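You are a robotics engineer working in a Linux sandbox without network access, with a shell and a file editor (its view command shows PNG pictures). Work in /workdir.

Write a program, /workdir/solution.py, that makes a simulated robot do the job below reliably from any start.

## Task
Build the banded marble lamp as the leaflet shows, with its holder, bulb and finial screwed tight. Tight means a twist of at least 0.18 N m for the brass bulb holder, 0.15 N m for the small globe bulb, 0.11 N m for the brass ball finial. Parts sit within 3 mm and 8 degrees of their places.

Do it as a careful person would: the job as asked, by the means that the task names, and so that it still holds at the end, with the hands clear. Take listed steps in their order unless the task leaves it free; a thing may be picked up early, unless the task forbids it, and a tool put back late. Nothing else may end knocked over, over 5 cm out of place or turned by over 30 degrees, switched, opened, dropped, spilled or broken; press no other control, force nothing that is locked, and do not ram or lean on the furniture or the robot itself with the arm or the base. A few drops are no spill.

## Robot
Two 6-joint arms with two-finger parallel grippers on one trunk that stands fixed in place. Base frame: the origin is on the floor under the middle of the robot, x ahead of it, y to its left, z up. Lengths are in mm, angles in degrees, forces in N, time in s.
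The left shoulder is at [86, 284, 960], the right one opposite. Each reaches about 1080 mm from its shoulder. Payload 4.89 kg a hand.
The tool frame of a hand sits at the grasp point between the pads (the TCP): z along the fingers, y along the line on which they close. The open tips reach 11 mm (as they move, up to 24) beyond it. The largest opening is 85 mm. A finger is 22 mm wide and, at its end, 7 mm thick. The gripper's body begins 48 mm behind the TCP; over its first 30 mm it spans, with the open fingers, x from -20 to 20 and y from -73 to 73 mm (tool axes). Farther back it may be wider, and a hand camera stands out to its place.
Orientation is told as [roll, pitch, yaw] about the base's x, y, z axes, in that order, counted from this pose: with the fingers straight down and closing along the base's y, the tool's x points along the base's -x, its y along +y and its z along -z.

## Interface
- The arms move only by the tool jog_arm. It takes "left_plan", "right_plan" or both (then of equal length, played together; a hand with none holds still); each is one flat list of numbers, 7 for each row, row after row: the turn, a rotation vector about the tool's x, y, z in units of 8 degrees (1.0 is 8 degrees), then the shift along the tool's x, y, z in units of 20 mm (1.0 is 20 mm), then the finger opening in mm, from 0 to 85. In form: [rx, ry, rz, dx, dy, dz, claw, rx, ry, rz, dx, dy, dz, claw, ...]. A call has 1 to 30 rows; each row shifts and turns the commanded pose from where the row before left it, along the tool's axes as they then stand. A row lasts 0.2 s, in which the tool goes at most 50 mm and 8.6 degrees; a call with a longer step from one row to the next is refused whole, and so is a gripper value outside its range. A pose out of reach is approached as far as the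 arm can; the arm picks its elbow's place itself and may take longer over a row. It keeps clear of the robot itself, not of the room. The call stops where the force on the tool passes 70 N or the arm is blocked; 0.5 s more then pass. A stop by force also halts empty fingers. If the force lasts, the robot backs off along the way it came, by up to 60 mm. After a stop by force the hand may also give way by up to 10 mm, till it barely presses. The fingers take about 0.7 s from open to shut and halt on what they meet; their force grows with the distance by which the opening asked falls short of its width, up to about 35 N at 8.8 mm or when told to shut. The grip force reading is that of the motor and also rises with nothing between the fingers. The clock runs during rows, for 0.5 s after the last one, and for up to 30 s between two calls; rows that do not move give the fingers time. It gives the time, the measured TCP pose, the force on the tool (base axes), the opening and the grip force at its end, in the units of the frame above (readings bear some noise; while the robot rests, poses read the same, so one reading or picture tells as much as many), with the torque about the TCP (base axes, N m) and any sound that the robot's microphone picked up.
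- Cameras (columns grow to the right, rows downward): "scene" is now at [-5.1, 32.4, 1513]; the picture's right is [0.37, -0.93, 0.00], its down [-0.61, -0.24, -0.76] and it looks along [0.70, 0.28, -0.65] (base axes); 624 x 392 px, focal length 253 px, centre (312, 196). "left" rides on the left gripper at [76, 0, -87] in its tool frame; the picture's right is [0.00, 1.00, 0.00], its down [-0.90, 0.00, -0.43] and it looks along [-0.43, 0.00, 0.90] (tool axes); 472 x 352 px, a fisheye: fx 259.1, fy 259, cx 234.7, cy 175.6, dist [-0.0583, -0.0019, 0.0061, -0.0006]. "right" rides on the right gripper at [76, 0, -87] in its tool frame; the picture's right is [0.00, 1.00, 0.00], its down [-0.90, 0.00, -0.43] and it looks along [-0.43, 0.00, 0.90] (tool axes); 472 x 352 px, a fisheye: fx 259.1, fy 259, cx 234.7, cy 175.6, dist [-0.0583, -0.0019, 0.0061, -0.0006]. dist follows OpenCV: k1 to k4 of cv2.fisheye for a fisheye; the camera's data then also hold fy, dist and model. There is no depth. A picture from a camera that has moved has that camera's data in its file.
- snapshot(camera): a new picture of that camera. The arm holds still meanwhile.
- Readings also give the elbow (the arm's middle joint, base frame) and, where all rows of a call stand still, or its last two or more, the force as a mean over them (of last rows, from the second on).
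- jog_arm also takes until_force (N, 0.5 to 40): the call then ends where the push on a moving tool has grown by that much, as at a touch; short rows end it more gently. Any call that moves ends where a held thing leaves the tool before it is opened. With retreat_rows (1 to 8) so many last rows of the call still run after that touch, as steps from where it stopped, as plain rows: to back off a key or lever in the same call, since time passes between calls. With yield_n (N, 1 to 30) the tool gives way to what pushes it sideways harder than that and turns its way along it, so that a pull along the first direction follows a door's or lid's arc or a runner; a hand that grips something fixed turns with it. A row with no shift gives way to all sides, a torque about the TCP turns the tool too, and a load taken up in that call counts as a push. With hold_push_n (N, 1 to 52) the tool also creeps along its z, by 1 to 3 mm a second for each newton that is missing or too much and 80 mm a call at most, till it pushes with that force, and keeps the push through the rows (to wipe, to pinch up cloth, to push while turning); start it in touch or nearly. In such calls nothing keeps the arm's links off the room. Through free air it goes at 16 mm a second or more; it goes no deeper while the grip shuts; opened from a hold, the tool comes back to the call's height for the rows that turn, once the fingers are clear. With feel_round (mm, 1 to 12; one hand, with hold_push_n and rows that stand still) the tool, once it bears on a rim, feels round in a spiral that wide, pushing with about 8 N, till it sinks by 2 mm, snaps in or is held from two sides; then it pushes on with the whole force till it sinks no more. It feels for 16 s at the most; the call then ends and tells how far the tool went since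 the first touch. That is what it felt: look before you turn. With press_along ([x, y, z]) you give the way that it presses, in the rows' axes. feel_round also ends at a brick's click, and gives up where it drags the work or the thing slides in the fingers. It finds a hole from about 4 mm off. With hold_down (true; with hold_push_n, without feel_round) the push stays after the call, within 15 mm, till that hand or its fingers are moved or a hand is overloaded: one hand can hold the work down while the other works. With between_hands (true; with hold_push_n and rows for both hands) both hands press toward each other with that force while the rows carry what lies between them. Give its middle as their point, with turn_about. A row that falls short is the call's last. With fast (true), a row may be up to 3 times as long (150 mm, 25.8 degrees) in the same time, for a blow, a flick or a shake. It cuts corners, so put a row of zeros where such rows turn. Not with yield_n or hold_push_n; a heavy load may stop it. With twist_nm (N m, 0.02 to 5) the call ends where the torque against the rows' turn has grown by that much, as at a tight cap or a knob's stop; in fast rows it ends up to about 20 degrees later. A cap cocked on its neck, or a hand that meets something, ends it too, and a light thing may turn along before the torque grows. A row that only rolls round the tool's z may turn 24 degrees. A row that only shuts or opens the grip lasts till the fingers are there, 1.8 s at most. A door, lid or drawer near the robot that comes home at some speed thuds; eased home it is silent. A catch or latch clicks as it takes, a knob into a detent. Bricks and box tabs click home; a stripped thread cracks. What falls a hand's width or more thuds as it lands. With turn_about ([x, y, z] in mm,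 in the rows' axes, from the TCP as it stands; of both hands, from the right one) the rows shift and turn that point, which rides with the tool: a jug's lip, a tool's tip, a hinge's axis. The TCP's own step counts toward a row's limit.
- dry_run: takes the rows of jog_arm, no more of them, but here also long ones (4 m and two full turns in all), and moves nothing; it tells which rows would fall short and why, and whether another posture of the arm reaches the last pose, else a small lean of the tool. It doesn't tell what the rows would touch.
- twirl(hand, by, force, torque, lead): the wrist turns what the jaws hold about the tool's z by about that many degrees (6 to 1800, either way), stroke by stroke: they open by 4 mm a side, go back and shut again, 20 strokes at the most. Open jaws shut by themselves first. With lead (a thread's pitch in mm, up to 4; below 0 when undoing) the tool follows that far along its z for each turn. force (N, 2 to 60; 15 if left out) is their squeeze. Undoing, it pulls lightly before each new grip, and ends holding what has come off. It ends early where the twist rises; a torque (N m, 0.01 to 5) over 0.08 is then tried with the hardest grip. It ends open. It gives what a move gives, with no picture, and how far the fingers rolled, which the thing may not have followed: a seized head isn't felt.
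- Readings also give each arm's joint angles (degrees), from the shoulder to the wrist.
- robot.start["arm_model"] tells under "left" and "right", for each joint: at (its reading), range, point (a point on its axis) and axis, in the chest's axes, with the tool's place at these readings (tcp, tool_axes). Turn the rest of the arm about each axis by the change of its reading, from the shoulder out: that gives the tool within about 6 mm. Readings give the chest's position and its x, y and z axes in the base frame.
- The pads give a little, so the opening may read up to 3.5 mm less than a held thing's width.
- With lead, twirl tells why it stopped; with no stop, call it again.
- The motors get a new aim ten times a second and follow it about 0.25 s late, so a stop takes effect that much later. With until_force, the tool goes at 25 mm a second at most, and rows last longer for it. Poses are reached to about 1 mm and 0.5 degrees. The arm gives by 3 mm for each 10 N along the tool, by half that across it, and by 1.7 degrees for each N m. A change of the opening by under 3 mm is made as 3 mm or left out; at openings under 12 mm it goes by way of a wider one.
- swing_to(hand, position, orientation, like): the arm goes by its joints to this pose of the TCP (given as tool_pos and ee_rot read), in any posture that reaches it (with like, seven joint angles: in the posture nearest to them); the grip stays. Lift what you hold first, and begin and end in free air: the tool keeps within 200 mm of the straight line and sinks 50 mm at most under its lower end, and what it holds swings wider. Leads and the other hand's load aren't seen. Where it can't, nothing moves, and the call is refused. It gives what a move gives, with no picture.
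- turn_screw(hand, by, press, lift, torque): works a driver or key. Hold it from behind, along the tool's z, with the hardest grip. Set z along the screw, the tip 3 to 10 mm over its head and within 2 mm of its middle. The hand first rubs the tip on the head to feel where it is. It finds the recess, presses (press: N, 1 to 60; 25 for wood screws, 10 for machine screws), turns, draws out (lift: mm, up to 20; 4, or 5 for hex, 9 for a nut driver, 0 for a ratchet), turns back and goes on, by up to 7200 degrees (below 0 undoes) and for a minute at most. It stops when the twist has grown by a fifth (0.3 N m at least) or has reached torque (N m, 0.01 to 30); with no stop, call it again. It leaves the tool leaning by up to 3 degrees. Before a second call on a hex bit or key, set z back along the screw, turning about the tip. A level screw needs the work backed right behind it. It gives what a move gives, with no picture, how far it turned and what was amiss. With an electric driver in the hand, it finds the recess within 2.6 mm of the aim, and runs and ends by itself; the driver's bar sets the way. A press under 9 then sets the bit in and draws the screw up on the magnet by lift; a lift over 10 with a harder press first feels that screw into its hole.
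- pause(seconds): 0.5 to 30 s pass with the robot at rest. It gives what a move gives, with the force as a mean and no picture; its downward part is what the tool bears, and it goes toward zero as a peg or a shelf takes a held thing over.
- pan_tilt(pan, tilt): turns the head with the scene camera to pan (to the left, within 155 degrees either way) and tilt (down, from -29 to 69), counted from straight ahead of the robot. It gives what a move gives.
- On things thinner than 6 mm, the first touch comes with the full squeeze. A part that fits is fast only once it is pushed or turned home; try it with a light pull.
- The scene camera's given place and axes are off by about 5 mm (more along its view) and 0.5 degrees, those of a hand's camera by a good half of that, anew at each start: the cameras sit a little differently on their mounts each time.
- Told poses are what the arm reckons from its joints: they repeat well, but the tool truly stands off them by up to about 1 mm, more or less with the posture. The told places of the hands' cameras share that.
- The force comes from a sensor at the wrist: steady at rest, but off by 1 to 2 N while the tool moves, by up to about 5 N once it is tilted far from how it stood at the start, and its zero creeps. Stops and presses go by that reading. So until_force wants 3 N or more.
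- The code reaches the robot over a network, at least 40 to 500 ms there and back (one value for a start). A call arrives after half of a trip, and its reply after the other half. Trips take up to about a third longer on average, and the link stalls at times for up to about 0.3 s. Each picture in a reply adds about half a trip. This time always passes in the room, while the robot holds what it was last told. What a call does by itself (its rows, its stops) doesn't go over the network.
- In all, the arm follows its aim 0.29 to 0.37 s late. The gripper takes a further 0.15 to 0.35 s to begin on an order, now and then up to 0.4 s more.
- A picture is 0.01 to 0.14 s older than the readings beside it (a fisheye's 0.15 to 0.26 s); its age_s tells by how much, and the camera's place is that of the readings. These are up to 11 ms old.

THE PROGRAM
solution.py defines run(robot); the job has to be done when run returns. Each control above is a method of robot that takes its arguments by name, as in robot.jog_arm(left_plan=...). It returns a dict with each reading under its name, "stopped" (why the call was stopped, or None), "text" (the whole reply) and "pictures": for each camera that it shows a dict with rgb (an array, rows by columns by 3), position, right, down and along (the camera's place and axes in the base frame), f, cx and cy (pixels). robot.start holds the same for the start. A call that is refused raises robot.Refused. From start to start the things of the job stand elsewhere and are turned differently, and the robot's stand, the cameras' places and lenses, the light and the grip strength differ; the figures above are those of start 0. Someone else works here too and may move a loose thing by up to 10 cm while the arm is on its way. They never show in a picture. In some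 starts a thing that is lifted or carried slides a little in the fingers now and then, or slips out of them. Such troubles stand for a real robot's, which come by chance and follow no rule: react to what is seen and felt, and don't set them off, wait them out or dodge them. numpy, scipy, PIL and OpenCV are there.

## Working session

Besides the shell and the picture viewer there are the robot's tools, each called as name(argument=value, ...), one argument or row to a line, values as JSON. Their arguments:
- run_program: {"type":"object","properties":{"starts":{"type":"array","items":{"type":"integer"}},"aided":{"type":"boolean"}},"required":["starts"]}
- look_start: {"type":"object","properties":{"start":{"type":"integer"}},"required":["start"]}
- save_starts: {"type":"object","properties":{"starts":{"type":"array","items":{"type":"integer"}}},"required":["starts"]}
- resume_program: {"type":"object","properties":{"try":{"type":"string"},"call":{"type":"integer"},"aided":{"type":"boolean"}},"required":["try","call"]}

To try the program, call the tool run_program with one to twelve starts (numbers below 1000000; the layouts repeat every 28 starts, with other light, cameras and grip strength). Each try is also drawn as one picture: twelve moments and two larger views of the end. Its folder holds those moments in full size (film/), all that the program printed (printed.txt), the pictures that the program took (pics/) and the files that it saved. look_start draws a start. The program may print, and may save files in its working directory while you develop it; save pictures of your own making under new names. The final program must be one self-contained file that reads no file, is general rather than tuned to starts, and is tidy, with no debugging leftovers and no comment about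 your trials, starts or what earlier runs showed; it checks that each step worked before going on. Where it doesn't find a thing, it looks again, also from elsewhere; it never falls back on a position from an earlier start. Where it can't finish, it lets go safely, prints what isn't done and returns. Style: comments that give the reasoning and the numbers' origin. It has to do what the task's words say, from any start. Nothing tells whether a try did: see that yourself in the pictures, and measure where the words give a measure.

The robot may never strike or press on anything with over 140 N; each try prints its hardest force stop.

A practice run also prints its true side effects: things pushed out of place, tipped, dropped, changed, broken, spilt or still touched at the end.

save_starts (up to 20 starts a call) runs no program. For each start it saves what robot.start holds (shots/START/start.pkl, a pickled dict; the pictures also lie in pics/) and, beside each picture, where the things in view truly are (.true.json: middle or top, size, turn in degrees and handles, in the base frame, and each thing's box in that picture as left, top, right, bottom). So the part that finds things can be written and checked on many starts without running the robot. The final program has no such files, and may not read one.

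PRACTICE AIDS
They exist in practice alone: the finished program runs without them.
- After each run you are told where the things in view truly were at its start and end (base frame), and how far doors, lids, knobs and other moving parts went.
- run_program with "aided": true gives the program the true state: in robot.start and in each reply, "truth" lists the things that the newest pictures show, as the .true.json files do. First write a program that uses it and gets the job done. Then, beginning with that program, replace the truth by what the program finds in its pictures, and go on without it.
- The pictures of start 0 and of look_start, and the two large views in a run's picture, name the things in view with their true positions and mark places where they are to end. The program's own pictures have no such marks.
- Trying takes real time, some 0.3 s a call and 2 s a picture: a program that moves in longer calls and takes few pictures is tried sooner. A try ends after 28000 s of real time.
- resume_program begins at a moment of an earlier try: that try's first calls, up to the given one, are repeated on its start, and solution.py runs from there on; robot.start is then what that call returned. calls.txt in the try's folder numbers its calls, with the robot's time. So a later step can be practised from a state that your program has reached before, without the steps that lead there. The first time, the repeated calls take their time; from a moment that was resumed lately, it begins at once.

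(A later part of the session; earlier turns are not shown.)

```bash
cd /workdir; cat src/50_reach.py src/60_arm.py
```

```text
# ======================================================================================
# Reach and clearance. The link lengths are those of robot.start["arm_model"]; the right
# arm is the left one mirrored.
# ======================================================================================

SIDES = ('left', 'right')
SHOULDER_AT = np.array([60.0, 420.0, 960.0])
UPPER_ARM, FOREARM, WRIST_ASIDE, WRIST_AHEAD, HAND = 425.0, 392.0, 134.0, 100.0, 242.0
# Inside the told ranges by a few degrees, and away from a stretched elbow or a straight wrist.
JOINTS_LOW = np.array([-120, -85, 16, -60, 22, -171])
JOINTS_HIGH = np.array([120, 105, 155, 265, 158, 171])
MIRROR = {'left': np.eye(4), 'right': np.diag([1.0, -1, 1, 1])}


def shoulder(side):
    return place(MIRROR[side], SHOULDER_AT)


def joints(side, T):
    """Joint angles for a tool pose, elbow up, or None if the arm cannot take it."""
    T = MIRROR[side] @ T @ MIRROR[side]
    x, z = T[:3, 0], T[:3, 2]
    wrist = T[:3, 3] - HAND * z - SHOULDER_AT
    out = np.hypot(wrist[0], wrist[1])
    if out < 2 * WRIST_ASIDE:
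        return None
    swing = bearing(wrist) + np.degrees(np.arcsin(WRIST_ASIDE / out))
    ahead = heading(swing)
    lean = np.arctan2(-z @ ahead, -z[2])
    link = np.cos(lean) * ahead - np.sin(lean) * UP
    wrist = wrist - WRIST_AHEAD * link
    a, b = wrist @ ahead, wrist[2]
    cosine = (a * a + b * b - UPPER_ARM ** 2 - FOREARM ** 2) / (2 * UPPER_ARM * FOREARM)
    if abs(cosine) > 1:
        return None
    bend = np.arccos(cosine)
    lift = np.arctan2(a, b) - np.arctan2(FOREARM * np.sin(bend), UPPER_ARM + FOREARM * cosine)
    sway = np.arccos(np.clip(-z @ heading(swing + 90), -1, 1))
    q = np.r_[-swing, np.degrees([lift, bend, lift + bend - lean, sway, np.arctan2(x @ cross(z, link), -x @ link)])]
    return q if (q >= JOINTS_LOW).all() and (q <= JOINTS_HIGH).all() else None


def posture(side, q):
    """The tool's pose at these joint angles, and the arm's axis from the elbow to the gripper."""
    ahead, aside = heading(-q[0]), heading(90 - q[0])
    lift, bend, back, sway, roll = np.radians(q[1:])
    lean = lift + bend - back
    link = np.cos(lean) * ahead - np.sin(lean) * UP
    z = -np.sin(sway) * (np.sin(lean) * ahead + np.cos(lean) * UP) - np.cos(sway) * aside
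    x = np.sin(roll) * cross(z, link) - np.cos(roll) * link
    elbow = SHOULDER_AT + UPPER_ARM * (np.sin(lift) * ahead + np.cos(lift) * UP)
    forearm_end = elbow + FOREARM * (np.sin(lift + bend) * ahead + np.cos(lift + bend) * UP)
    first = forearm_end - WRIST_ASIDE * aside
    second = first + WRIST_AHEAD * link
    T = pose(second + HAND * z, np.column_stack([x, cross(z, x), z]))
    # Each wrist housing juts out beyond its joint.
    bones = np.array([(elbow, forearm_end), (forearm_end + 10 * aside, first), (first - 15 * link, second),
                      (second - 20 * z, second + 105 * z)])
    spine = bones[:, :1] + np.linspace(0, 1, 9)[:, None] * (bones[:, 1:] - bones[:, :1])
    return MIRROR[side] @ T @ MIRROR[side], place(MIRROR[side], spine.reshape(-1, 3))


def strain(q):
    """A cost for reaching far across, and for nearing a stretch, a straight wrist or the end of the roll."""
    return max(0, q[0] - 30) / 6 + max(0, 40 - q[2]) / 12 + max(0, abs(q[4] - 90) - 45) / 15 + max(0, abs(q[5]) - 155) / 15


def hand_down(yaw=0.0, pitch=0.0, roll=0.0):
    """The tool's axes for an orientation as the robot tells it."""
    return turn(UP, yaw) @ turn(Y, pitch) @ turn(X, roll) @ np.diag([-1, 1, -1])


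def spine_of(side, q):
    """Points along the arm and the hand."""
    T, spine = posture(side, q)
    return np.vstack([spine, place(T, [(0, 0, -80), (0, 0, -20), (60, 0, -100)])])


# One arm works at a time. The other waits short of the bench, about where the arms start.
OTHER = {'left': 'right', 'right': 'left'}
PARK = {side: pose(place(MIRROR[side], (500, 500, 1100)), hand_down()) for side in SIDES}
PARKED = {side: spine_of(side, joints(side, PARK[side])) for side in SIDES}


def box(low, high):
    return np.array(list(itertools.product(*zip(low, high))), float)


ARM_RADIUS = 52.0  # the wrist housings' 42 mm and a margin


class Hand:
    """The whole hand at one opening. Parts farther from the fingertips get more margin."""

    def __init__(self, opening):
        body = np.vstack([39 * circle(12) + z * UP for z in (-92, -150)])
        bulk = [body, box((-60, -22, -125), (-30, 22, -82)), box((66, -14, -118), (99, 14, -82)),
                box((30, -12, -130), (90, 12, -110))]
        solids = gripper(opening) + [Solid(corners) for corners in bulk]
        margins = [0, 0, 1, 2, 2] * 2 + [2] + [3] * len(bulk)
        most = max(len(solid.planes) for solid in solids)
        self.planes = np.array([np.resize(solid.planes, (most, 4)) - [0, 0, 0, margin] for solid, margin in zip(solids, margins)])
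        self.corners = np.vstack([solid.corners for solid in solids])
        self.margins = np.concatenate([[margin] * len(solid.corners) for solid, margin in zip(solids, margins)])

    def distance(self, points):
        points = points[(abs(points - [15, 0, -60]) < [115, 110, 120]).all(1)]
        if not len(points):
            return 30.0
        return (self.planes[..., :3] @ points.T + self.planes[..., 3:]).max(1).min()


hand_at = functools.cache(Hand)


def bench_gap(T, opening):
    hand = hand_at(round(opening))
    return (place(T, hand.corners)[:, 2] - hand.margins).min() - TABLE


def hand_gap(T, opening, things):
    """The room between the hand and the nearest thing, counted up to 30 mm."""
    hand = hand_at(round(opening))
    corners, centre, gap = place(T, hand.corners), place(T, (15, 0, -60)), 30.0
    for thing in things:
        if np.linalg.norm(thing.middle - centre) < thing.shape.radius + 140:
            near = np.linalg.norm(corners - thing.middle, axis=1) < thing.shape.radius + 15
            if near.any():
                gap = min(gap, (thing.shape.distance(place(inverse(thing.T), corners[near])) - hand.margins[near]).min())
            gap = min(gap, hand.distance(place(inverse(T) @ thing.T, thing.shape.skin)))
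    return gap


def arm_gap(spine, things):
    over_bench = spine[spine[:, 0] > GRID_LOW[0]]
    gap = over_bench[:, 2].min(initial=np.inf) - TABLE
    for thing in things:
        near = spine[np.linalg.norm(spine - thing.middle, axis=1) < thing.shape.radius + ARM_RADIUS + 15]
        if len(near):
            near = place(inverse(thing.T), near)
            # Wide faces have no skin points, and planes alone misjudge corners: ask both.
            gap = min(gap, cdist(near, thing.shape.skin).min(), 1.4 * thing.shape.distance(near).min())
    return gap - ARM_RADIUS


def load_gap(load, things):
    """The room between a carried thing and the others."""
    return min([30.0] + [-overlap(load, thing) for thing in things])


def free(side, T, opening, things, margin):
    """Whether the arm reaches the pose and everything of it stays that far from the things."""
    q = joints(side, T)
    if q is None or bench_gap(T, opening) < 0.5 or hand_gap(T, opening, things) < margin:
        return False
    spine = posture(side, q)[1]
    return arm_gap(spine, things) >= 0 and cdist(spine, PARKED[OTHER[side]]).min() > 165


def between(a, b, step=np.inf, degrees=np.inf):
    """Poses on the straight way from a to b, b included, no farther apart than given."""
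    by, spin = b[:3, 3] - a[:3, 3], turn_vector(b[:3, :3] @ a[:3, :3].T)
    n = int(max(1, np.ceil(np.linalg.norm(by) / step), np.ceil(np.linalg.norm(spin) / degrees)))
    return [pose(a[:3, 3] + by * k / n, turn(spin, k / n) @ a[:3, :3]) for k in range(1, n + 1)]


def raised(side, T, height):
    """The pose lifted to a height, drawn toward the shoulder as far as the reach demands."""
    inward = unit((shoulder(side) - T[:3, 3]) * [1, 1, 0])
    for pull in range(0, 260, 20):
        higher = shifted(T, max(0, height - T[2, 3]) * UP + pull * inward)
        if joints(side, higher) is not None:
            return higher
    return None


def sweep(side, a, b):
    """Poses from a to b with the joints turning evenly, so that the roll never passes its stop."""
    qa, qb = joints(side, a), joints(side, b)
    n = int(max(1, np.ceil(abs(qb - qa).max() / 8), np.ceil(np.linalg.norm(b[:3, 3] - a[:3, 3]) / 32)))
    poses = []
    for t in np.arange(1, n + 1) / n:
        T = posture(side, qa + t * (qb - qa))[0]
        straight = pose(a[:3, 3] + t * (b[:3, 3] - a[:3, 3]), T[:3, :3])
        poses.append(straight if joints(side, straight) is not None else T)
    return poses


def route(side, start, goal, opening, things, other_spine, load=None):
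    """A way through free air: up, across at the lowest height that clears everything, and down.

    load is the carried thing's kind and its pose in the tool frame.
    """
    def room(T):
        q = joints(side, T)
        if q is None:
            return -np.inf
        spine = posture(side, q)[1]
        gap = min(bench_gap(T, opening), hand_gap(T, opening, things), arm_gap(spine, things) + 10,
                  cdist(spine, other_spine).min() - 130)
        if load is not None:
            carried = Thing(load[0], T @ load[1])
            gap = min(gap, load_gap(carried, things), place(carried.T, carried.shape.corners)[:, 2].min() - TABLE)
        return gap

    ends = [(T[:3, 3], room(T)) for T in (start, goal)]

    def passes(poses):
        # 15 mm cover the arm's sway and the survey's errors; near its ends a way need be no better than they are.
        return all(room(T) >= min([15.0] + [gap - 2 + 0.1 * np.linalg.norm(T[:3, 3] - p) for p, gap in ends
                                            if np.isfinite(gap)]) for T in poses[1::2] + poses[::2])

    heights = np.r_[min(start[2, 3], goal[2, 3]), np.arange(max(start[2, 3], goal[2, 3]), 1290, 35)]
    if load is None and np.linalg.norm((goal - start)[:2, 3]) > 120:
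        # A load stays low, in case it falls. An empty hand passes over any loose thing, wherever that now is.
        heights = np.unique(np.maximum(heights, TABLE + ROD_TOP + 35))
    for height in heights:
        up, over = raised(side, start, height), raised(side, goal, height)
        if up is not None and over is not None:
            # Each leg ends with a pose twice, so that the arm, which lags, does not cut the corner.
            poses = between(start, up, 20) + [up] + sweep(side, up, over) + [over] + between(over, goal, 20)
            if passes(poses):
                return poses
    return None


# ======================================================================================
# Moving the arms
# ======================================================================================

class Trouble(Exception):
    """Something did not go as planned; the robot takes stock and tries the step anew."""

    def __init__(self, message, *doubted):
        super().__init__(message)
        for thing in doubted:  # it will be searched for afresh
            thing.doubted = True


class Link:
    """The robot's controls and its latest readings."""

    def __init__(self, robot):
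        self.robot, self.reading = robot, robot.start

    def call(self, control, **arguments):
        try:
            self.reading = getattr(self.robot, control)(**arguments)
        except self.robot.Refused as refusal:
            raise Trouble(f'{control} was refused: {refusal}') from None
        return self.reading['stopped']


ROW_SHIFT, ROW_TURN = 48.0, 8.3  # just under a row's limits
TOUCH = 5.0  # N: clear of the force sensor's 1 to 2 N of error while moving


class Arm:
    def __init__(self, link, side):
        self.link, self.side, self.mount = link, side, Mount()
        self.opening = min(85.0, self.width)  # as asked
        self.held, self.in_hand = None, None  # the carried thing, and its pose in the tool frame
        self.source = None  # how that thing lay before

    @property
    def tool(self):
        reading = self.link.reading
        return pose(reading[self.side + '_tool_pos'], hand_down(*reading[self.side + '_ee_rot'][::-1]))

    @property
    def width(self):
        return self.link.reading[self.side + '_grip_width']

    @property
    def empty(self):
        """Whether the fingers have shut on nothing. On the thinnest part, the shade's curved wall, they read 4 mm."""
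        return self.width < 1.2 or 'left the tool' in (self.link.reading.get('stopped') or '')

    @property
    def spine(self):
        return spine_of(self.side, np.delete(self.link.reading[self.side + '_joint angles'], 2))

    def play(self, rows, **options):
        """Run rows of [turn in degrees, shift in mm]; returns why they were stopped, if they were."""
        for first in range(0, len(rows), 30):
            plan = [float(v) for row in rows[first:first + 30] for v in (*row[:3] / 8, *row[3:] / 20, self.opening)]
            stopped = self.link.call('jog_arm', **{self.side + '_plan': plan}, **options)
            if self.held is not None:
                self.held.T = self.tool @ self.in_hand
                if self.empty:
                    raise Trouble(f'the {self.held.kind} has slipped out')
            if stopped:
                return stopped
        return None

    def rows(self, poses, step, degrees):
        """Rows through the poses, from where the tool is measured to be."""
        rows, at = [], self.tool
        for goal in poses:
            for T in between(at, goal, step, degrees):
                change, at = inverse(at) @ T, T
                rows.append(np.r_[turn_vector(change[:3, :3]), change[:3, 3]])
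        return rows

    def follow(self, poses, step=ROW_SHIFT, rest=1):
        """Move through free air; rest is the number of still rows at the end, for the arm to settle."""
        stopped = self.play(self.rows(poses, step, ROW_TURN) + [np.zeros(6)] * rest)
        if stopped:
            raise Trouble(f'the {self.side} arm was stopped: {stopped}')

    def feel(self, T, force=TOUCH, step=5.0):
        """Move straight and slowly till something is touched; returns how far short of T it ended."""
        way = unit(T[:3, 3] - self.tool[:3, 3])
        stopped = self.play(self.rows([T], step, 2.0), until_force=force)
        if stopped and 'as much as was asked' not in stopped:
            raise Trouble(f'the {self.side} arm was stopped: {stopped}')
        return (T[:3, 3] - self.tool[:3, 3]) @ way

    def feel_round(self, push=8.0):
        """Search in a spiral with the held part, pressing straight down, till it sinks."""
        self.play([np.zeros(6)] * 3, hold_push_n=push, feel_round=3, press_along=list(-self.tool[2, :3]))

    def fingers(self, opening):
        self.opening = opening
        self.play([np.zeros(6)] * 3)

    def twirl(self, by, torque, pitch):
        """Returns how far the fingers rolled, and why they stopped early."""
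        stopped = self.link.call('twirl', hand=self.side, by=int(by), force=15, torque=torque, lead=float(np.sign(by) * pitch))
        self.opening = min(85.0, self.width)
        return abs(self.link.reading.get('fingers rolled', 0)), stopped

    def look(self):
        picture = self.link.robot.snapshot(camera=self.side)['pictures'][self.side]
        return View(picture, self.side, self.tool, self.width, self.mount)
```

```bash
cd /workdir; cat src/70_plan.py src/80_shop.py
```

```text
# ======================================================================================
# Choosing grips, and regrips where one grip cannot both pick a part up and fit it
# ======================================================================================

FIXED = ('leaflet', 'peg board', 'stand')  # these are to stay where they are
LEAN = 90 / 7  # grips are tried in steps of this about the line on which the fingers close
HOVER = 55.0  # height of the last look over a grip: the fingertips then clear all small parts


class Thread:
    """needed is the task's twist. More is asked, but well under what makes the fingers slip or the foot spin."""

    def __init__(self, pitch, needed, asked):
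        self.pitch, self.needed, self.asked = pitch, needed, asked


class Step:
    """One picture of the leaflet. Heights are those of the part's underside over the foot's.

    seat: where it ends; meets: where it first touches its partner; rests: where it lies on its
    thread, unscrewed; clears: from where on it can move sideways. leans: the usable grips, best
    first. aside: how far it is held back so that the camera sees the partner past it.
    """

    def __init__(self, kind, seat, meets, leans, yaws, aside=0.0, clears=None, rests=None, thread=None):
        self.kind, self.seat, self.meets, self.leans, self.yaws, self.aside = kind, seat, meets, leans, yaws, aside
        self.rests, self.thread = seat if rests is None else rests, thread
        self.clears = (meets if clears is None else clears) + 18
        # A part is home once it is nearer its rest than the last ledge that could hold it up.
        ledge = SHOULDER if seat < SHOULDER and meets == ROD_TOP else meets
        self.home = self.rests + min(5.0, (ledge - self.rests) / 2)

    def goals(self, base):
        return [base @ pose(self.seat * UP, turn(UP, yaw)) for yaw in self.yaws]

    def stand_off(self, seated):
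        """The tool's pose for the look before fitting, from its pose with the part seated."""
        return shifted(seated, (self.meets + 18 - self.seat) * UP - self.aside * unit(seated[:3, 0] * [1, 1, 0]))


SQUARE, ROUND = range(0, 360, 90), range(0, 360, 30)
# On the rod the hand leans by 39 degrees or more: the rod then passes the palm, and the camera
# looks straight down on the part. For the lowest block it leans more, to keep the camera off the rod.
STEPS = [
    Step('short block', 26, ROD_TOP, (3, 4), SQUARE, 50),
    Step('band', 58, ROD_TOP, (3, 4), SQUARE, 42),
    Step('thin block', 64, ROD_TOP, (3, 4), SQUARE, 42),
    Step('band', 76, ROD_TOP, (3, 4), SQUARE, 42),
    Step('thin block', 82, ROD_TOP, (3, 4), SQUARE, 42),
    Step('band', 94, ROD_TOP, (3, 4, 2), SQUARE, 42),
    Step('tall block', 100, ROD_TOP, (3, 4, 2), SQUARE, 55),
    Step('saddle', 144, ROD_TOP, (0, 1, 2, -1), SQUARE, 50),
    Step('holder', 150, ROD_TOP, (0,), ROUND, 25, rests=157.5, thread=Thread(1.5, 0.18, 0.27)),
    # The bulb's twist passes through the holder, so that it draws that up once more.
    Step('bulb', 168, 190, (0,), ROUND, 25, rests=178.5, thread=Thread(3.0, 0.15, 0.33)),
    Step('harp', 150, 168, (0,), (0, 180), clears=249),
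    Step('shade', 166, 181, (0, 1, -1, 2), range(30, 390, 60), clears=280),
    Step('finial', 268.5, 280, (0,), ROUND, 25, rests=275, thread=Thread(1.0, 0.11, 0.19)),
]

# The bulb and the harp do not stand by themselves; the stand holds them upright, at these places on it.
# In its spare cup the bulb waits while the hand changes to a grip from above.
STOWING = {
    'bulb': (Step('bulb', STAND_SEAT, 30, (-3, 4, 3, -4, 5, -2, 2), ROUND), CUP_X),
    'harp': (Step('harp', STAND_SEAT, 30, (3, 4, -3, -4), (0, 180)), SOCKET_X),
}

# Where each part is pinched: the height on its axis, and its width there.
PINCH = {'foot': (125, 12), 'short block': (26, 48), 'band': (3, 43), 'thin block': (6, 40), 'tall block': (38, 52),
         'saddle': (3, 32), 'holder': (30, 30), 'bulb': (GLOBE, 45), 'finial': (KNOB, 27), 'harp': (110, 21), 'shade': (99, 2)}


def pinches(thing):
    """Points and closing directions, in the part's frame."""
    centre, up = PINCH[thing.kind][0] * UP, thing.T[2, :3]
    if thing.kind == 'shade':  # by its wall, clear of the spokes
        return [(centre + SHADE_RADIUS * heading(a), heading(a)) for a in range(0, 360, 30) if a % 120]
    if thing.kind == 'harp':  # off square, so that the camera sees both legs
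        return [(centre, heading(a)) for a in (65, 115)]
    if thing.kind in ('holder', 'bulb', 'finial'):
        if abs(up[2]) > 0.8:
            return [(centre, heading(a)) for a in range(0, 180, 30)]
        return [(20 * UP if thing.kind == 'holder' else centre, unit(cross(up, UP)))]
    return [(centre, Y)] if thing.kind == 'saddle' else [(centre, X), (centre, Y)]


def opening_for(width):
    """7 mm to spare on each side; under 12 mm the fingers would go by way of a wider opening."""
    return min(85.0, max(width + 14, 24))


class Grip:
    def __init__(self, G, lean, width):
        self.G, self.lean, self.width = G, lean, width  # G: the tool's pose in the part's frame
        self.opening = opening_for(width)


def grips(thing):
    """Grips from above the bench, each as deep as the part's underside allows."""
    shape, up, width = thing.shape, thing.T[2, :3], PINCH[thing.kind][1]
    # A plate that leans on something is gripped above its own underside, whatever is beneath it.
    normal = np.sign(up[2]) * UP if abs(up[2]) > 0.75 else up
    floor = (shape.corners @ normal).min() + 1.5
    if thing.kind == 'band' and thing.T[2, 3] > TABLE + BOARD + 5:  # on its peg there is room below
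        floor -= 4.5
    tip = fingertip(width)
    pad = np.array([(x, 0, tip - z) for x in (-PAD_HALF, 0, PAD_HALF) for z in (0, 8, 18, 30)])
    across = np.arange(0, 45, 0.5)
    for centre, line_of_closing in pinches(thing):
        for axis, lean in itertools.product((line_of_closing, -line_of_closing), range(-13, 15)):
            R = turn(axis, lean * LEAN) @ np.column_stack([cross(UP, axis), axis, -UP])
            if abs(axis @ up) > 0.6 or R[:, 2] @ up > -0.42:
                continue
            G = pose(centre - (tip - 10) * R[:, 2], R)
            G = shifted(G, max(0, floor - (place(G, pad) @ normal).min()) * normal)
            found = width
            if thing.kind in ('short block', 'tall block'):  # tapered: the widest place under the pad counts
                inside = shape.distance((place(G, pad)[:, None] + across[:, None] * axis).reshape(-1, 3)) < 0
                found = 2 * across[inside.reshape(len(pad), -1).any(0)].max(initial=0)
            yield Grip(G, lean, found)


def hover_over(T):
    """Above a gripping pose, along the pads."""
    return shifted(T, HOVER * unit(UP - T[2, 1] * T[:3, 1]))


def backed(T, by=55.0):
    return shifted(T, -by * T[:3, 2])


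def but(things, *left_out):
    return [thing for thing in things if thing not in left_out]


def can_grip(side, thing, grip, others, margin=2.5):
    """Whether the open hand gets to a part and away again, there where the part lies."""
    T = thing.T @ grip.G
    if joints(side, hover_over(T)) is None or not free(side, T, grip.opening, others + [thing], 0.5):
        return False
    # What a part rests on is as well known as the part itself, and needs no margin.
    near = [other for other in others if overlap(thing, other) < (-12 if (thing.kind, other.kind) == ('band', 'peg board') else -2)]
    return all(free(side, pose_, grip.opening, near, margin) for pose_ in [T] + between(T, hover_over(T), 28))


def lifts_off(thing, others):
    """Whether nothing lies on the part."""
    others = [other for other in others if other.kind not in FIXED]
    return all(load_gap(Thing(thing.kind, shifted(thing.T, lift * UP)), others) > -2.5 for lift in (6, 12, 20))


class Planner:
    """Plans for one part among the other things. A plan is a list of (side, grip, where it is put)."""

    def __init__(self, others, bench, step=None, base=None, away=(), shunned=()):
        self.others, self.bench, self.step, self.base = others, bench, step, base
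        self.shunned = shunned  # poses of the tool at which something went wrong
        # Points, and how far from them things had better be put down.
        self.away = list(away) + [(T[:3, 3], 60) for T in shunned]
        self.fittings = {}

    def picks(self, thing, leans=None):
        """Reachable grips with their cost, cheapest first; clearance is checked when they are drawn."""
        options = []
        for grip in grips(thing):
            for side in SIDES if leans is None or grip.lean in leans else ():
                T = thing.T @ grip.G
                q = joints(side, T)
                if q is not None:
                    # With the camera under the hand, or the hand very flat, there is little to see by.
                    cost = strain(q) + (T[2, 0] < -0.1) + (T[2, 2] > -0.6)
                    cost += 4 * sum(np.allclose(T[:3, 3], S[:3, 3], atol=20) and angle(T[:3, 0], S[:3, 0]) < 10 for S in self.shunned)
                    options.append((cost, side, grip))
        return sorted(options, key=lambda option: option[0])

    def fitting(self, side, grip):
        """The best of the part's equivalent goals for this grip, with its cost."""
        key = side, grip.G.round(1).tobytes()
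        if key not in self.fittings:
            step, options = self.step, []
            for goal in step.goals(self.base):
                T = goal @ grip.G
                poses = [T, step.stand_off(T), backed(T), shifted(T, (step.clears - step.seat) * UP)]
                angles = [joints(side, pose_) for pose_ in poses]
                if all(q is not None for q in angles):
                    # Twirling needs room for the roll to go either way.
                    roll = abs(angles[0][5]) / 60 if step.yaws is ROUND else 0
                    options.append((max(map(strain, angles)) + roll, goal, poses))
            self.fittings[key] = next(((cost, goal) for cost, goal, poses in sorted(options, key=lambda o: o[0])
                                       if all(free(side, T, grip.opening, self.others, 0.5) for T in poses)), None)
        return self.fittings[key]

    def direct(self, thing):
        best = np.inf, None
        for cost, side, grip in self.picks(thing, self.step.leans):
            cost += 0.7 * self.step.leans.index(grip.lean)
            if cost < best[0] and can_grip(side, thing, grip, self.others) and self.fitting(side, grip):
                more, goal = self.fitting(side, grip)
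                best = min(best, (cost + more, [(side, grip, goal)]), key=lambda option: option[0])
        return best[1]

    def spots(self, thing, count=7):
        """Open places on the bench, those within easy reach of both arms first."""
        room = room_map(self.bench, self.others)
        cells = np.argwhere(room[::4, ::4] > min(thing.shape.radius, SHADE_RADIUS) + 18) * 4
        places = np.column_stack([GRID_LOW + CELL * cells, np.zeros(len(cells))])
        reach = np.sort([np.linalg.norm((places - shoulder(side))[:, :2], axis=1) for side in SIDES], axis=0)
        worth = np.minimum(room[tuple(cells.T)], 120) - np.maximum(reach[0] - 800, 0) - 0.25 * np.maximum(reach[1] - 840, 0)
        for point, distance in self.away:
            worth -= 3 * np.maximum(distance - np.linalg.norm((places - point)[:, :2], axis=1), 0)
        found = []
        while len(found) < count and worth.max(initial=-np.inf) > -300:
            found.append(places[worth.argmax()])
            worth[np.linalg.norm(places - found[-1], axis=1) < 70] = -np.inf
        return found

    def placings(self, thing, ups, picks=None):
        """Ways to pick the part up and put it down with one of the given sides up."""
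        picks = picks or [option for option in self.picks(thing) if can_grip(option[1], thing, option[2], self.others)]
        spots = self.spots(thing) if picks else ()
        for up in ups:
            rest = Rest(thing.kind, up, 360).T
            options = []
            for cost, side, grip in picks:
                tool = rest @ grip.G
                if abs(tool[2, 1]) < 0.3 and tool[2, 2] < -0.42 and bench_gap(tool, grip.width) > 0.5:
                    options.append((cost + 2 * (1 + tool[2, 2]) + (tool[2, 0] < -0.1), side, grip))
            options.sort(key=lambda option: option[0])
            for spot, off in itertools.product(spots, (0, 45, -45, 90, -90, 135, -135, 180)):
                for _, side, grip in options[:5]:
                    yaw = bearing(spot - shoulder(side)) + off + 20 - bearing(cross(UP, (rest @ grip.G)[:3, 1]))
                    there = Thing(thing.kind, shifted(turned(rest, turn(UP, yaw), np.zeros(3)), spot))
                    if can_grip(side, there, grip, self.others, 8) and joints(side, backed(there.T @ grip.G)) is not None:
                        yield side, grip, there
                        break

    def plan(self, thing, regrips):
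        if not regrips:
            return self.direct(thing)
        for up in ways_up(thing)[:None if regrips > 1 else 1]:
            for side, grip, there in itertools.islice(self.placings(thing, [up]), 16 if regrips == 1 else 8):
                rest = self.plan(there, regrips - 1)
                if rest:
                    return [(side, grip, there.T)] + rest
        return None


def ways_up(thing):
    """The sides of a part that can be up when it is put down: upright first, then on the way to that."""
    upright = [] if thing.kind in STOWING else [UP]
    if thing.kind in ON_ITS_SIDE:
        across = [heading(yaw) for yaw in SQUARE] if 'block' in thing.kind else [unit(thing.T[2, :3] * [1, 1, 0] + 1e-3 * X)]
        return upright + [tipped(ON_ITS_SIDE[thing.kind], toward) for toward in across]
    return upright


def footprint(thing):
    return cv2.convexHull(cell_of(place(thing.T, thing.shape.corners))[:, ::-1].astype(np.int32))


def room_map(bench, things):
    """For each cell, the distance to the nearest thing or to the bench's edge."""
    bare = bench.copy()
    for thing in things:
        cv2.fillConvexPoly(bare, footprint(thing), 0)
    return CELL * cv2.distanceTransform(bare, cv2.DIST_L2, 5)


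# ======================================================================================
# What the robot knows of the bench, and how it looks at it
# ======================================================================================

# x, y, pitch and yaw of the hand for the overview. Every place within reach is seen from at
# least three sides, and 300 mm over the bench the hand clears all that stands on it at first.
OVERVIEW = {
    'left': [(700, 660, 0, 0), (800, 620, -10, -70), (870, 420, -8, 0), (700, 400, 0, 0), (790, 300, -5, 90),
             (820, 170, -10, -10), (680, 150, 0, 0)],
    'right': [(680, 60, 0, 0), (830, -30, -18, 15), (790, -60, -12, -80), (680, -200, 0, 0), (860, -230, -8, 0),
              (790, -280, 0, 80)],
}
CLOSE_REACHES = (8, 5, 3, 2, 1.2)  # px: a close picture shows the survey's 2 to 3 mm of error larger
PRESENT = 0.3  # close up, a thing in its place scores 0.4 to 0.85, and an empty place under 0.2
LEANING = (8, 8, 0.7, 1.5, 1.5, 8)  # one picture tells little of height and tilt, so these stay near what is known
# On the lamp the saddle can turn a little about the rod, and the harp rocks in its sleeves.
PLAY = {'saddle': (0.05, 0.05, 0.02, 0.02, 0.02, 3), 'harp': (0.2, 0.2, 0.02, 1.5, 0.2, 0.2)}


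def viewpoints(point, distance, things, count):
    """Poses from which a hand camera sees a point from different sides."""
    options = []
    for side, yaw, lean in itertools.product(SIDES, range(0, 360, 30), (0, 20, 40)):
        outward = unit((point - shoulder(side)) * [1, 1, 0])
        R = turn(cross(outward, UP), lean) @ hand_down(yaw)
        T = pose(point - R @ place(CAMERA, distance * UP), R)
        q, sight = joints(side, T), R @ CAMERA[:3, 2]
        if q is not None and sight[2] < -0.6:
            options.append((strain(q) + lean / 40 + q[0] / 40, side, T, sight))
    chosen = []
    while options and len(chosen) < count:
        # A second picture is worth most from a new direction, and quickest with the same arm.
        options.sort(key=lambda o: o[0] + sum(max(0, 55 - angle(o[3], c[3])) / 12 + (o[1] != c[1]) for c in chosen))
        _, side, T, _ = option = options.pop(0)
        eye = place(T, CAMERA[:3, 3])
        hidden = any(solid.hides(place(inverse(thing.T), [point]), place(inverse(thing.T), eye), 3.0)[0]
                     for thing in things if np.linalg.norm(thing.middle - point) > 25 for solid in thing.shape.solids)
        if not hidden and bench_gap(T, 85) > 55 and free(side, T, 85, things, 15):
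            chosen.append(option)
    return [(side, T) for _, side, T, _ in chosen]


def grooves(holder, view):
    """The ripple in brightness along the holder's upper half less that along its lower half."""
    eye = place(inverse(holder.T), view.T[:3, 3])
    heights = np.arange(5, 35.1, 0.25)
    skin = np.array([15 * heading(bearing(eye) + a) + heights[:, None] * UP for a in range(-50, 51, 10)])
    profile = view.sample(view.rgb.astype(np.float32), view.project(place(holder.T, skin))).mean(-1)
    # The grooves are 3 mm apart, which is 12 samples: the difference of two blurs passes that.
    ripple = abs(cv2.GaussianBlur(profile, (9, 1), 1.5) - cv2.GaussianBlur(profile, (31, 1), 6))
    return ripple[:, (heights > 22) & (heights < 33)].mean() - ripple[:, (heights > 7) & (heights < 18)].mean()


class Workshop:
    def __init__(self, robot):
        self.link = Link(robot)
        self.arms = {side: Arm(self.link, side) for side in SIDES}
        self.things = []  # all that is known to be on the bench or in a hand
        self.lamp = []  # the foot and the parts fitted to it, in order
        self.bench = None

    def loose(self, kind=None):
        return [thing for thing in but(self.things, *self.lamp) if kind in (None, thing.kind)]

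    def travel(self, arm, T):
        load = None if arm.held is None else (arm.held.kind, arm.in_hand)
        way = route(arm.side, arm.tool, T, arm.opening if load is None else arm.width + 4, but(self.things, arm.held),
                    self.arms[OTHER[arm.side]].spine, load)
        if way is None:
            raise Trouble(f'the {arm.side} arm finds no free way')
        arm.follow(way, rest=2)

    def park(self, arm):
        if np.linalg.norm(arm.tool[:3, 3] - PARK[arm.side][:3, 3]) > 20:
            self.travel(arm, PARK[arm.side])

    def go(self, arm, T):
        self.park(self.arms[OTHER[arm.side]])
        self.travel(arm, T)

    def views_from(self, poses):
        """Pictures from those of the poses that can be got to."""
        views = []
        for side, T in poses:
            arm = self.arms[side]
            try:
                self.go(arm, T)
            except Trouble:
                continue
            if arm.opening < 85:  # wide open, the fingers hide the least
                arm.fingers(85)
            views.append(arm.look())
        return views

    def overview(self):
        poses = []
        for side in SIDES:
            for x, y, pitch, yaw in OVERVIEW[side]:
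                heights = (pose((x, y, TABLE + z), hand_down(yaw, pitch)) for z in (300, 330, 360))
                poses += [(side, T) for T in heights if free(side, T, 85, self.things, 25)][:1]
        return self.views_from(poses)

    def survey(self):
        """Look the whole bench over: keep what is where it was, and search for the rest."""
        views, first = self.overview(), self.bench is None
        if first:
            calibrate([], views, (5, 4, 2))
        ground = Ground(views)
        if first:
            self.bench = ground.bench
        if len(self.lamp) == 1:  # a bare foot is set up anew, wherever it now stands
            self.lamp = []
        self.things = self.lamp + [thing for thing in self.loose()
                                   if not thing.doubted and (settle(thing, views, self.things) or 0) > TRUSTED]
        if self.lamp:
            self.find_lamp(ground)
        take_stock(ground, self.things)
        if first:
            calibrate([thing for thing in self.things if thing.kind != 'leaflet'], views, (2, 1.5))

    def find_lamp(self, ground):
        """The lamp, as far as it is built, is where it was or else where the bench shows a foot."""
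        foot = self.lamp[0]
        on_foot = [inverse(foot.T) @ part.T for part in self.lamp]
        guesses = ground.guesses('foot', USUAL_RESTS['foot'], ground.covered(self.loose()), 3)
        places = [foot.T] + [max((guess.T @ pose(R=turn(UP, yaw)) for yaw in SQUARE), key=lambda T: T[:3, 0] @ foot.T[:3, 0])
                             for guess in guesses]
        trials = [[Thing(part.kind, T @ local) for part, local in zip(self.lamp, on_foot)] for T in places]
        best = max(trials, key=lambda trial: fit(trial, best_views(trial[0], ground.views), trial + self.loose()) or 0)
        for part, found in zip(self.lamp, best):
            part.T = found.T

    def confirm(self, group, views):
        """Correct the place of things that stand together from close pictures, which must show them."""
        before = [thing.T for thing in group]
        fit(group, views, self.things, RESTING if group[0].level else LEANING, CLOSE_REACHES)
        score = merit(group[0], views, self.things) if len(group) == 1 else support(group, views, self.things)
        if (score or 0) < PRESENT:
            for thing, T in zip(group, before):
                thing.T = T
            raise Trouble(f'the {group[0].kind} is not seen where it was', group[0])
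        for i, thing in enumerate(group):
            if i and thing.kind in PLAY:
                fit(group[i:], views, self.things, PLAY[thing.kind], CLOSE_REACHES[1:], thing.T)

    def vanished(self, view, but_for):
        """Loose things that this picture should show well, and does not."""
        near = [thing for thing in but(self.loose(), *but_for) if thing.kind != 'leaflet' and best_views(thing, [view])
                and np.linalg.norm(thing.middle - view.T[:3, 3]) < 300 + thing.shape.radius]
        shares = [(thing, support([thing], [view], self.things)) for thing in near]
        return [thing for thing, share in shares if share is not None and share < 0.15]

    def inspect(self, thing):
        """Two close pictures settle a part's tilt, and which end of the holder is which."""
        if thing.inspected or thing.level and thing.kind != 'holder':
            return
        views = self.views_from(viewpoints(thing.middle, 175, self.things, 2))
        if not thing.level:
            fit([thing], views, self.things, FREE, CLOSE_REACHES)
        self.confirm([thing], views)
        if thing.kind == 'holder' and sum(grooves(thing, view) for view in views) < 0:
            thing.T = thing.T @ pose(2 * thing.shape.middle, turn(X, 180))
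        thing.inspected = True

    def see_held(self, arm, view):
        """Find how the part lies between the pads. They leave it free to slide along them and to pivot."""
        frame = view.tool @ pose((fingertip(arm.width) - 10) * UP)
        spread = (3, 0.4, 3, 0.3, 1.5, 0.3)
        if arm.held.kind in ('bulb', 'finial'):
            # A ball can also swivel, but that shows only from the side: from above it hides its stem.
            swivel = 3 if angle(view.T[:3, 2], -arm.held.T[:3, 2]) > 45 else 0.15
            spread = spread[:3] + (swivel,) * 3
        elif arm.held.kind in ('harp', 'shade'):  # held by a small round hub, or by a thin wall
            spread = spread[:3] + (1.5,) * 3
        score = fit([arm.held], [view], self.things, spread, CLOSE_REACHES, frame)
        arm.in_hand = inverse(view.tool) @ arm.held.T
        return score
```

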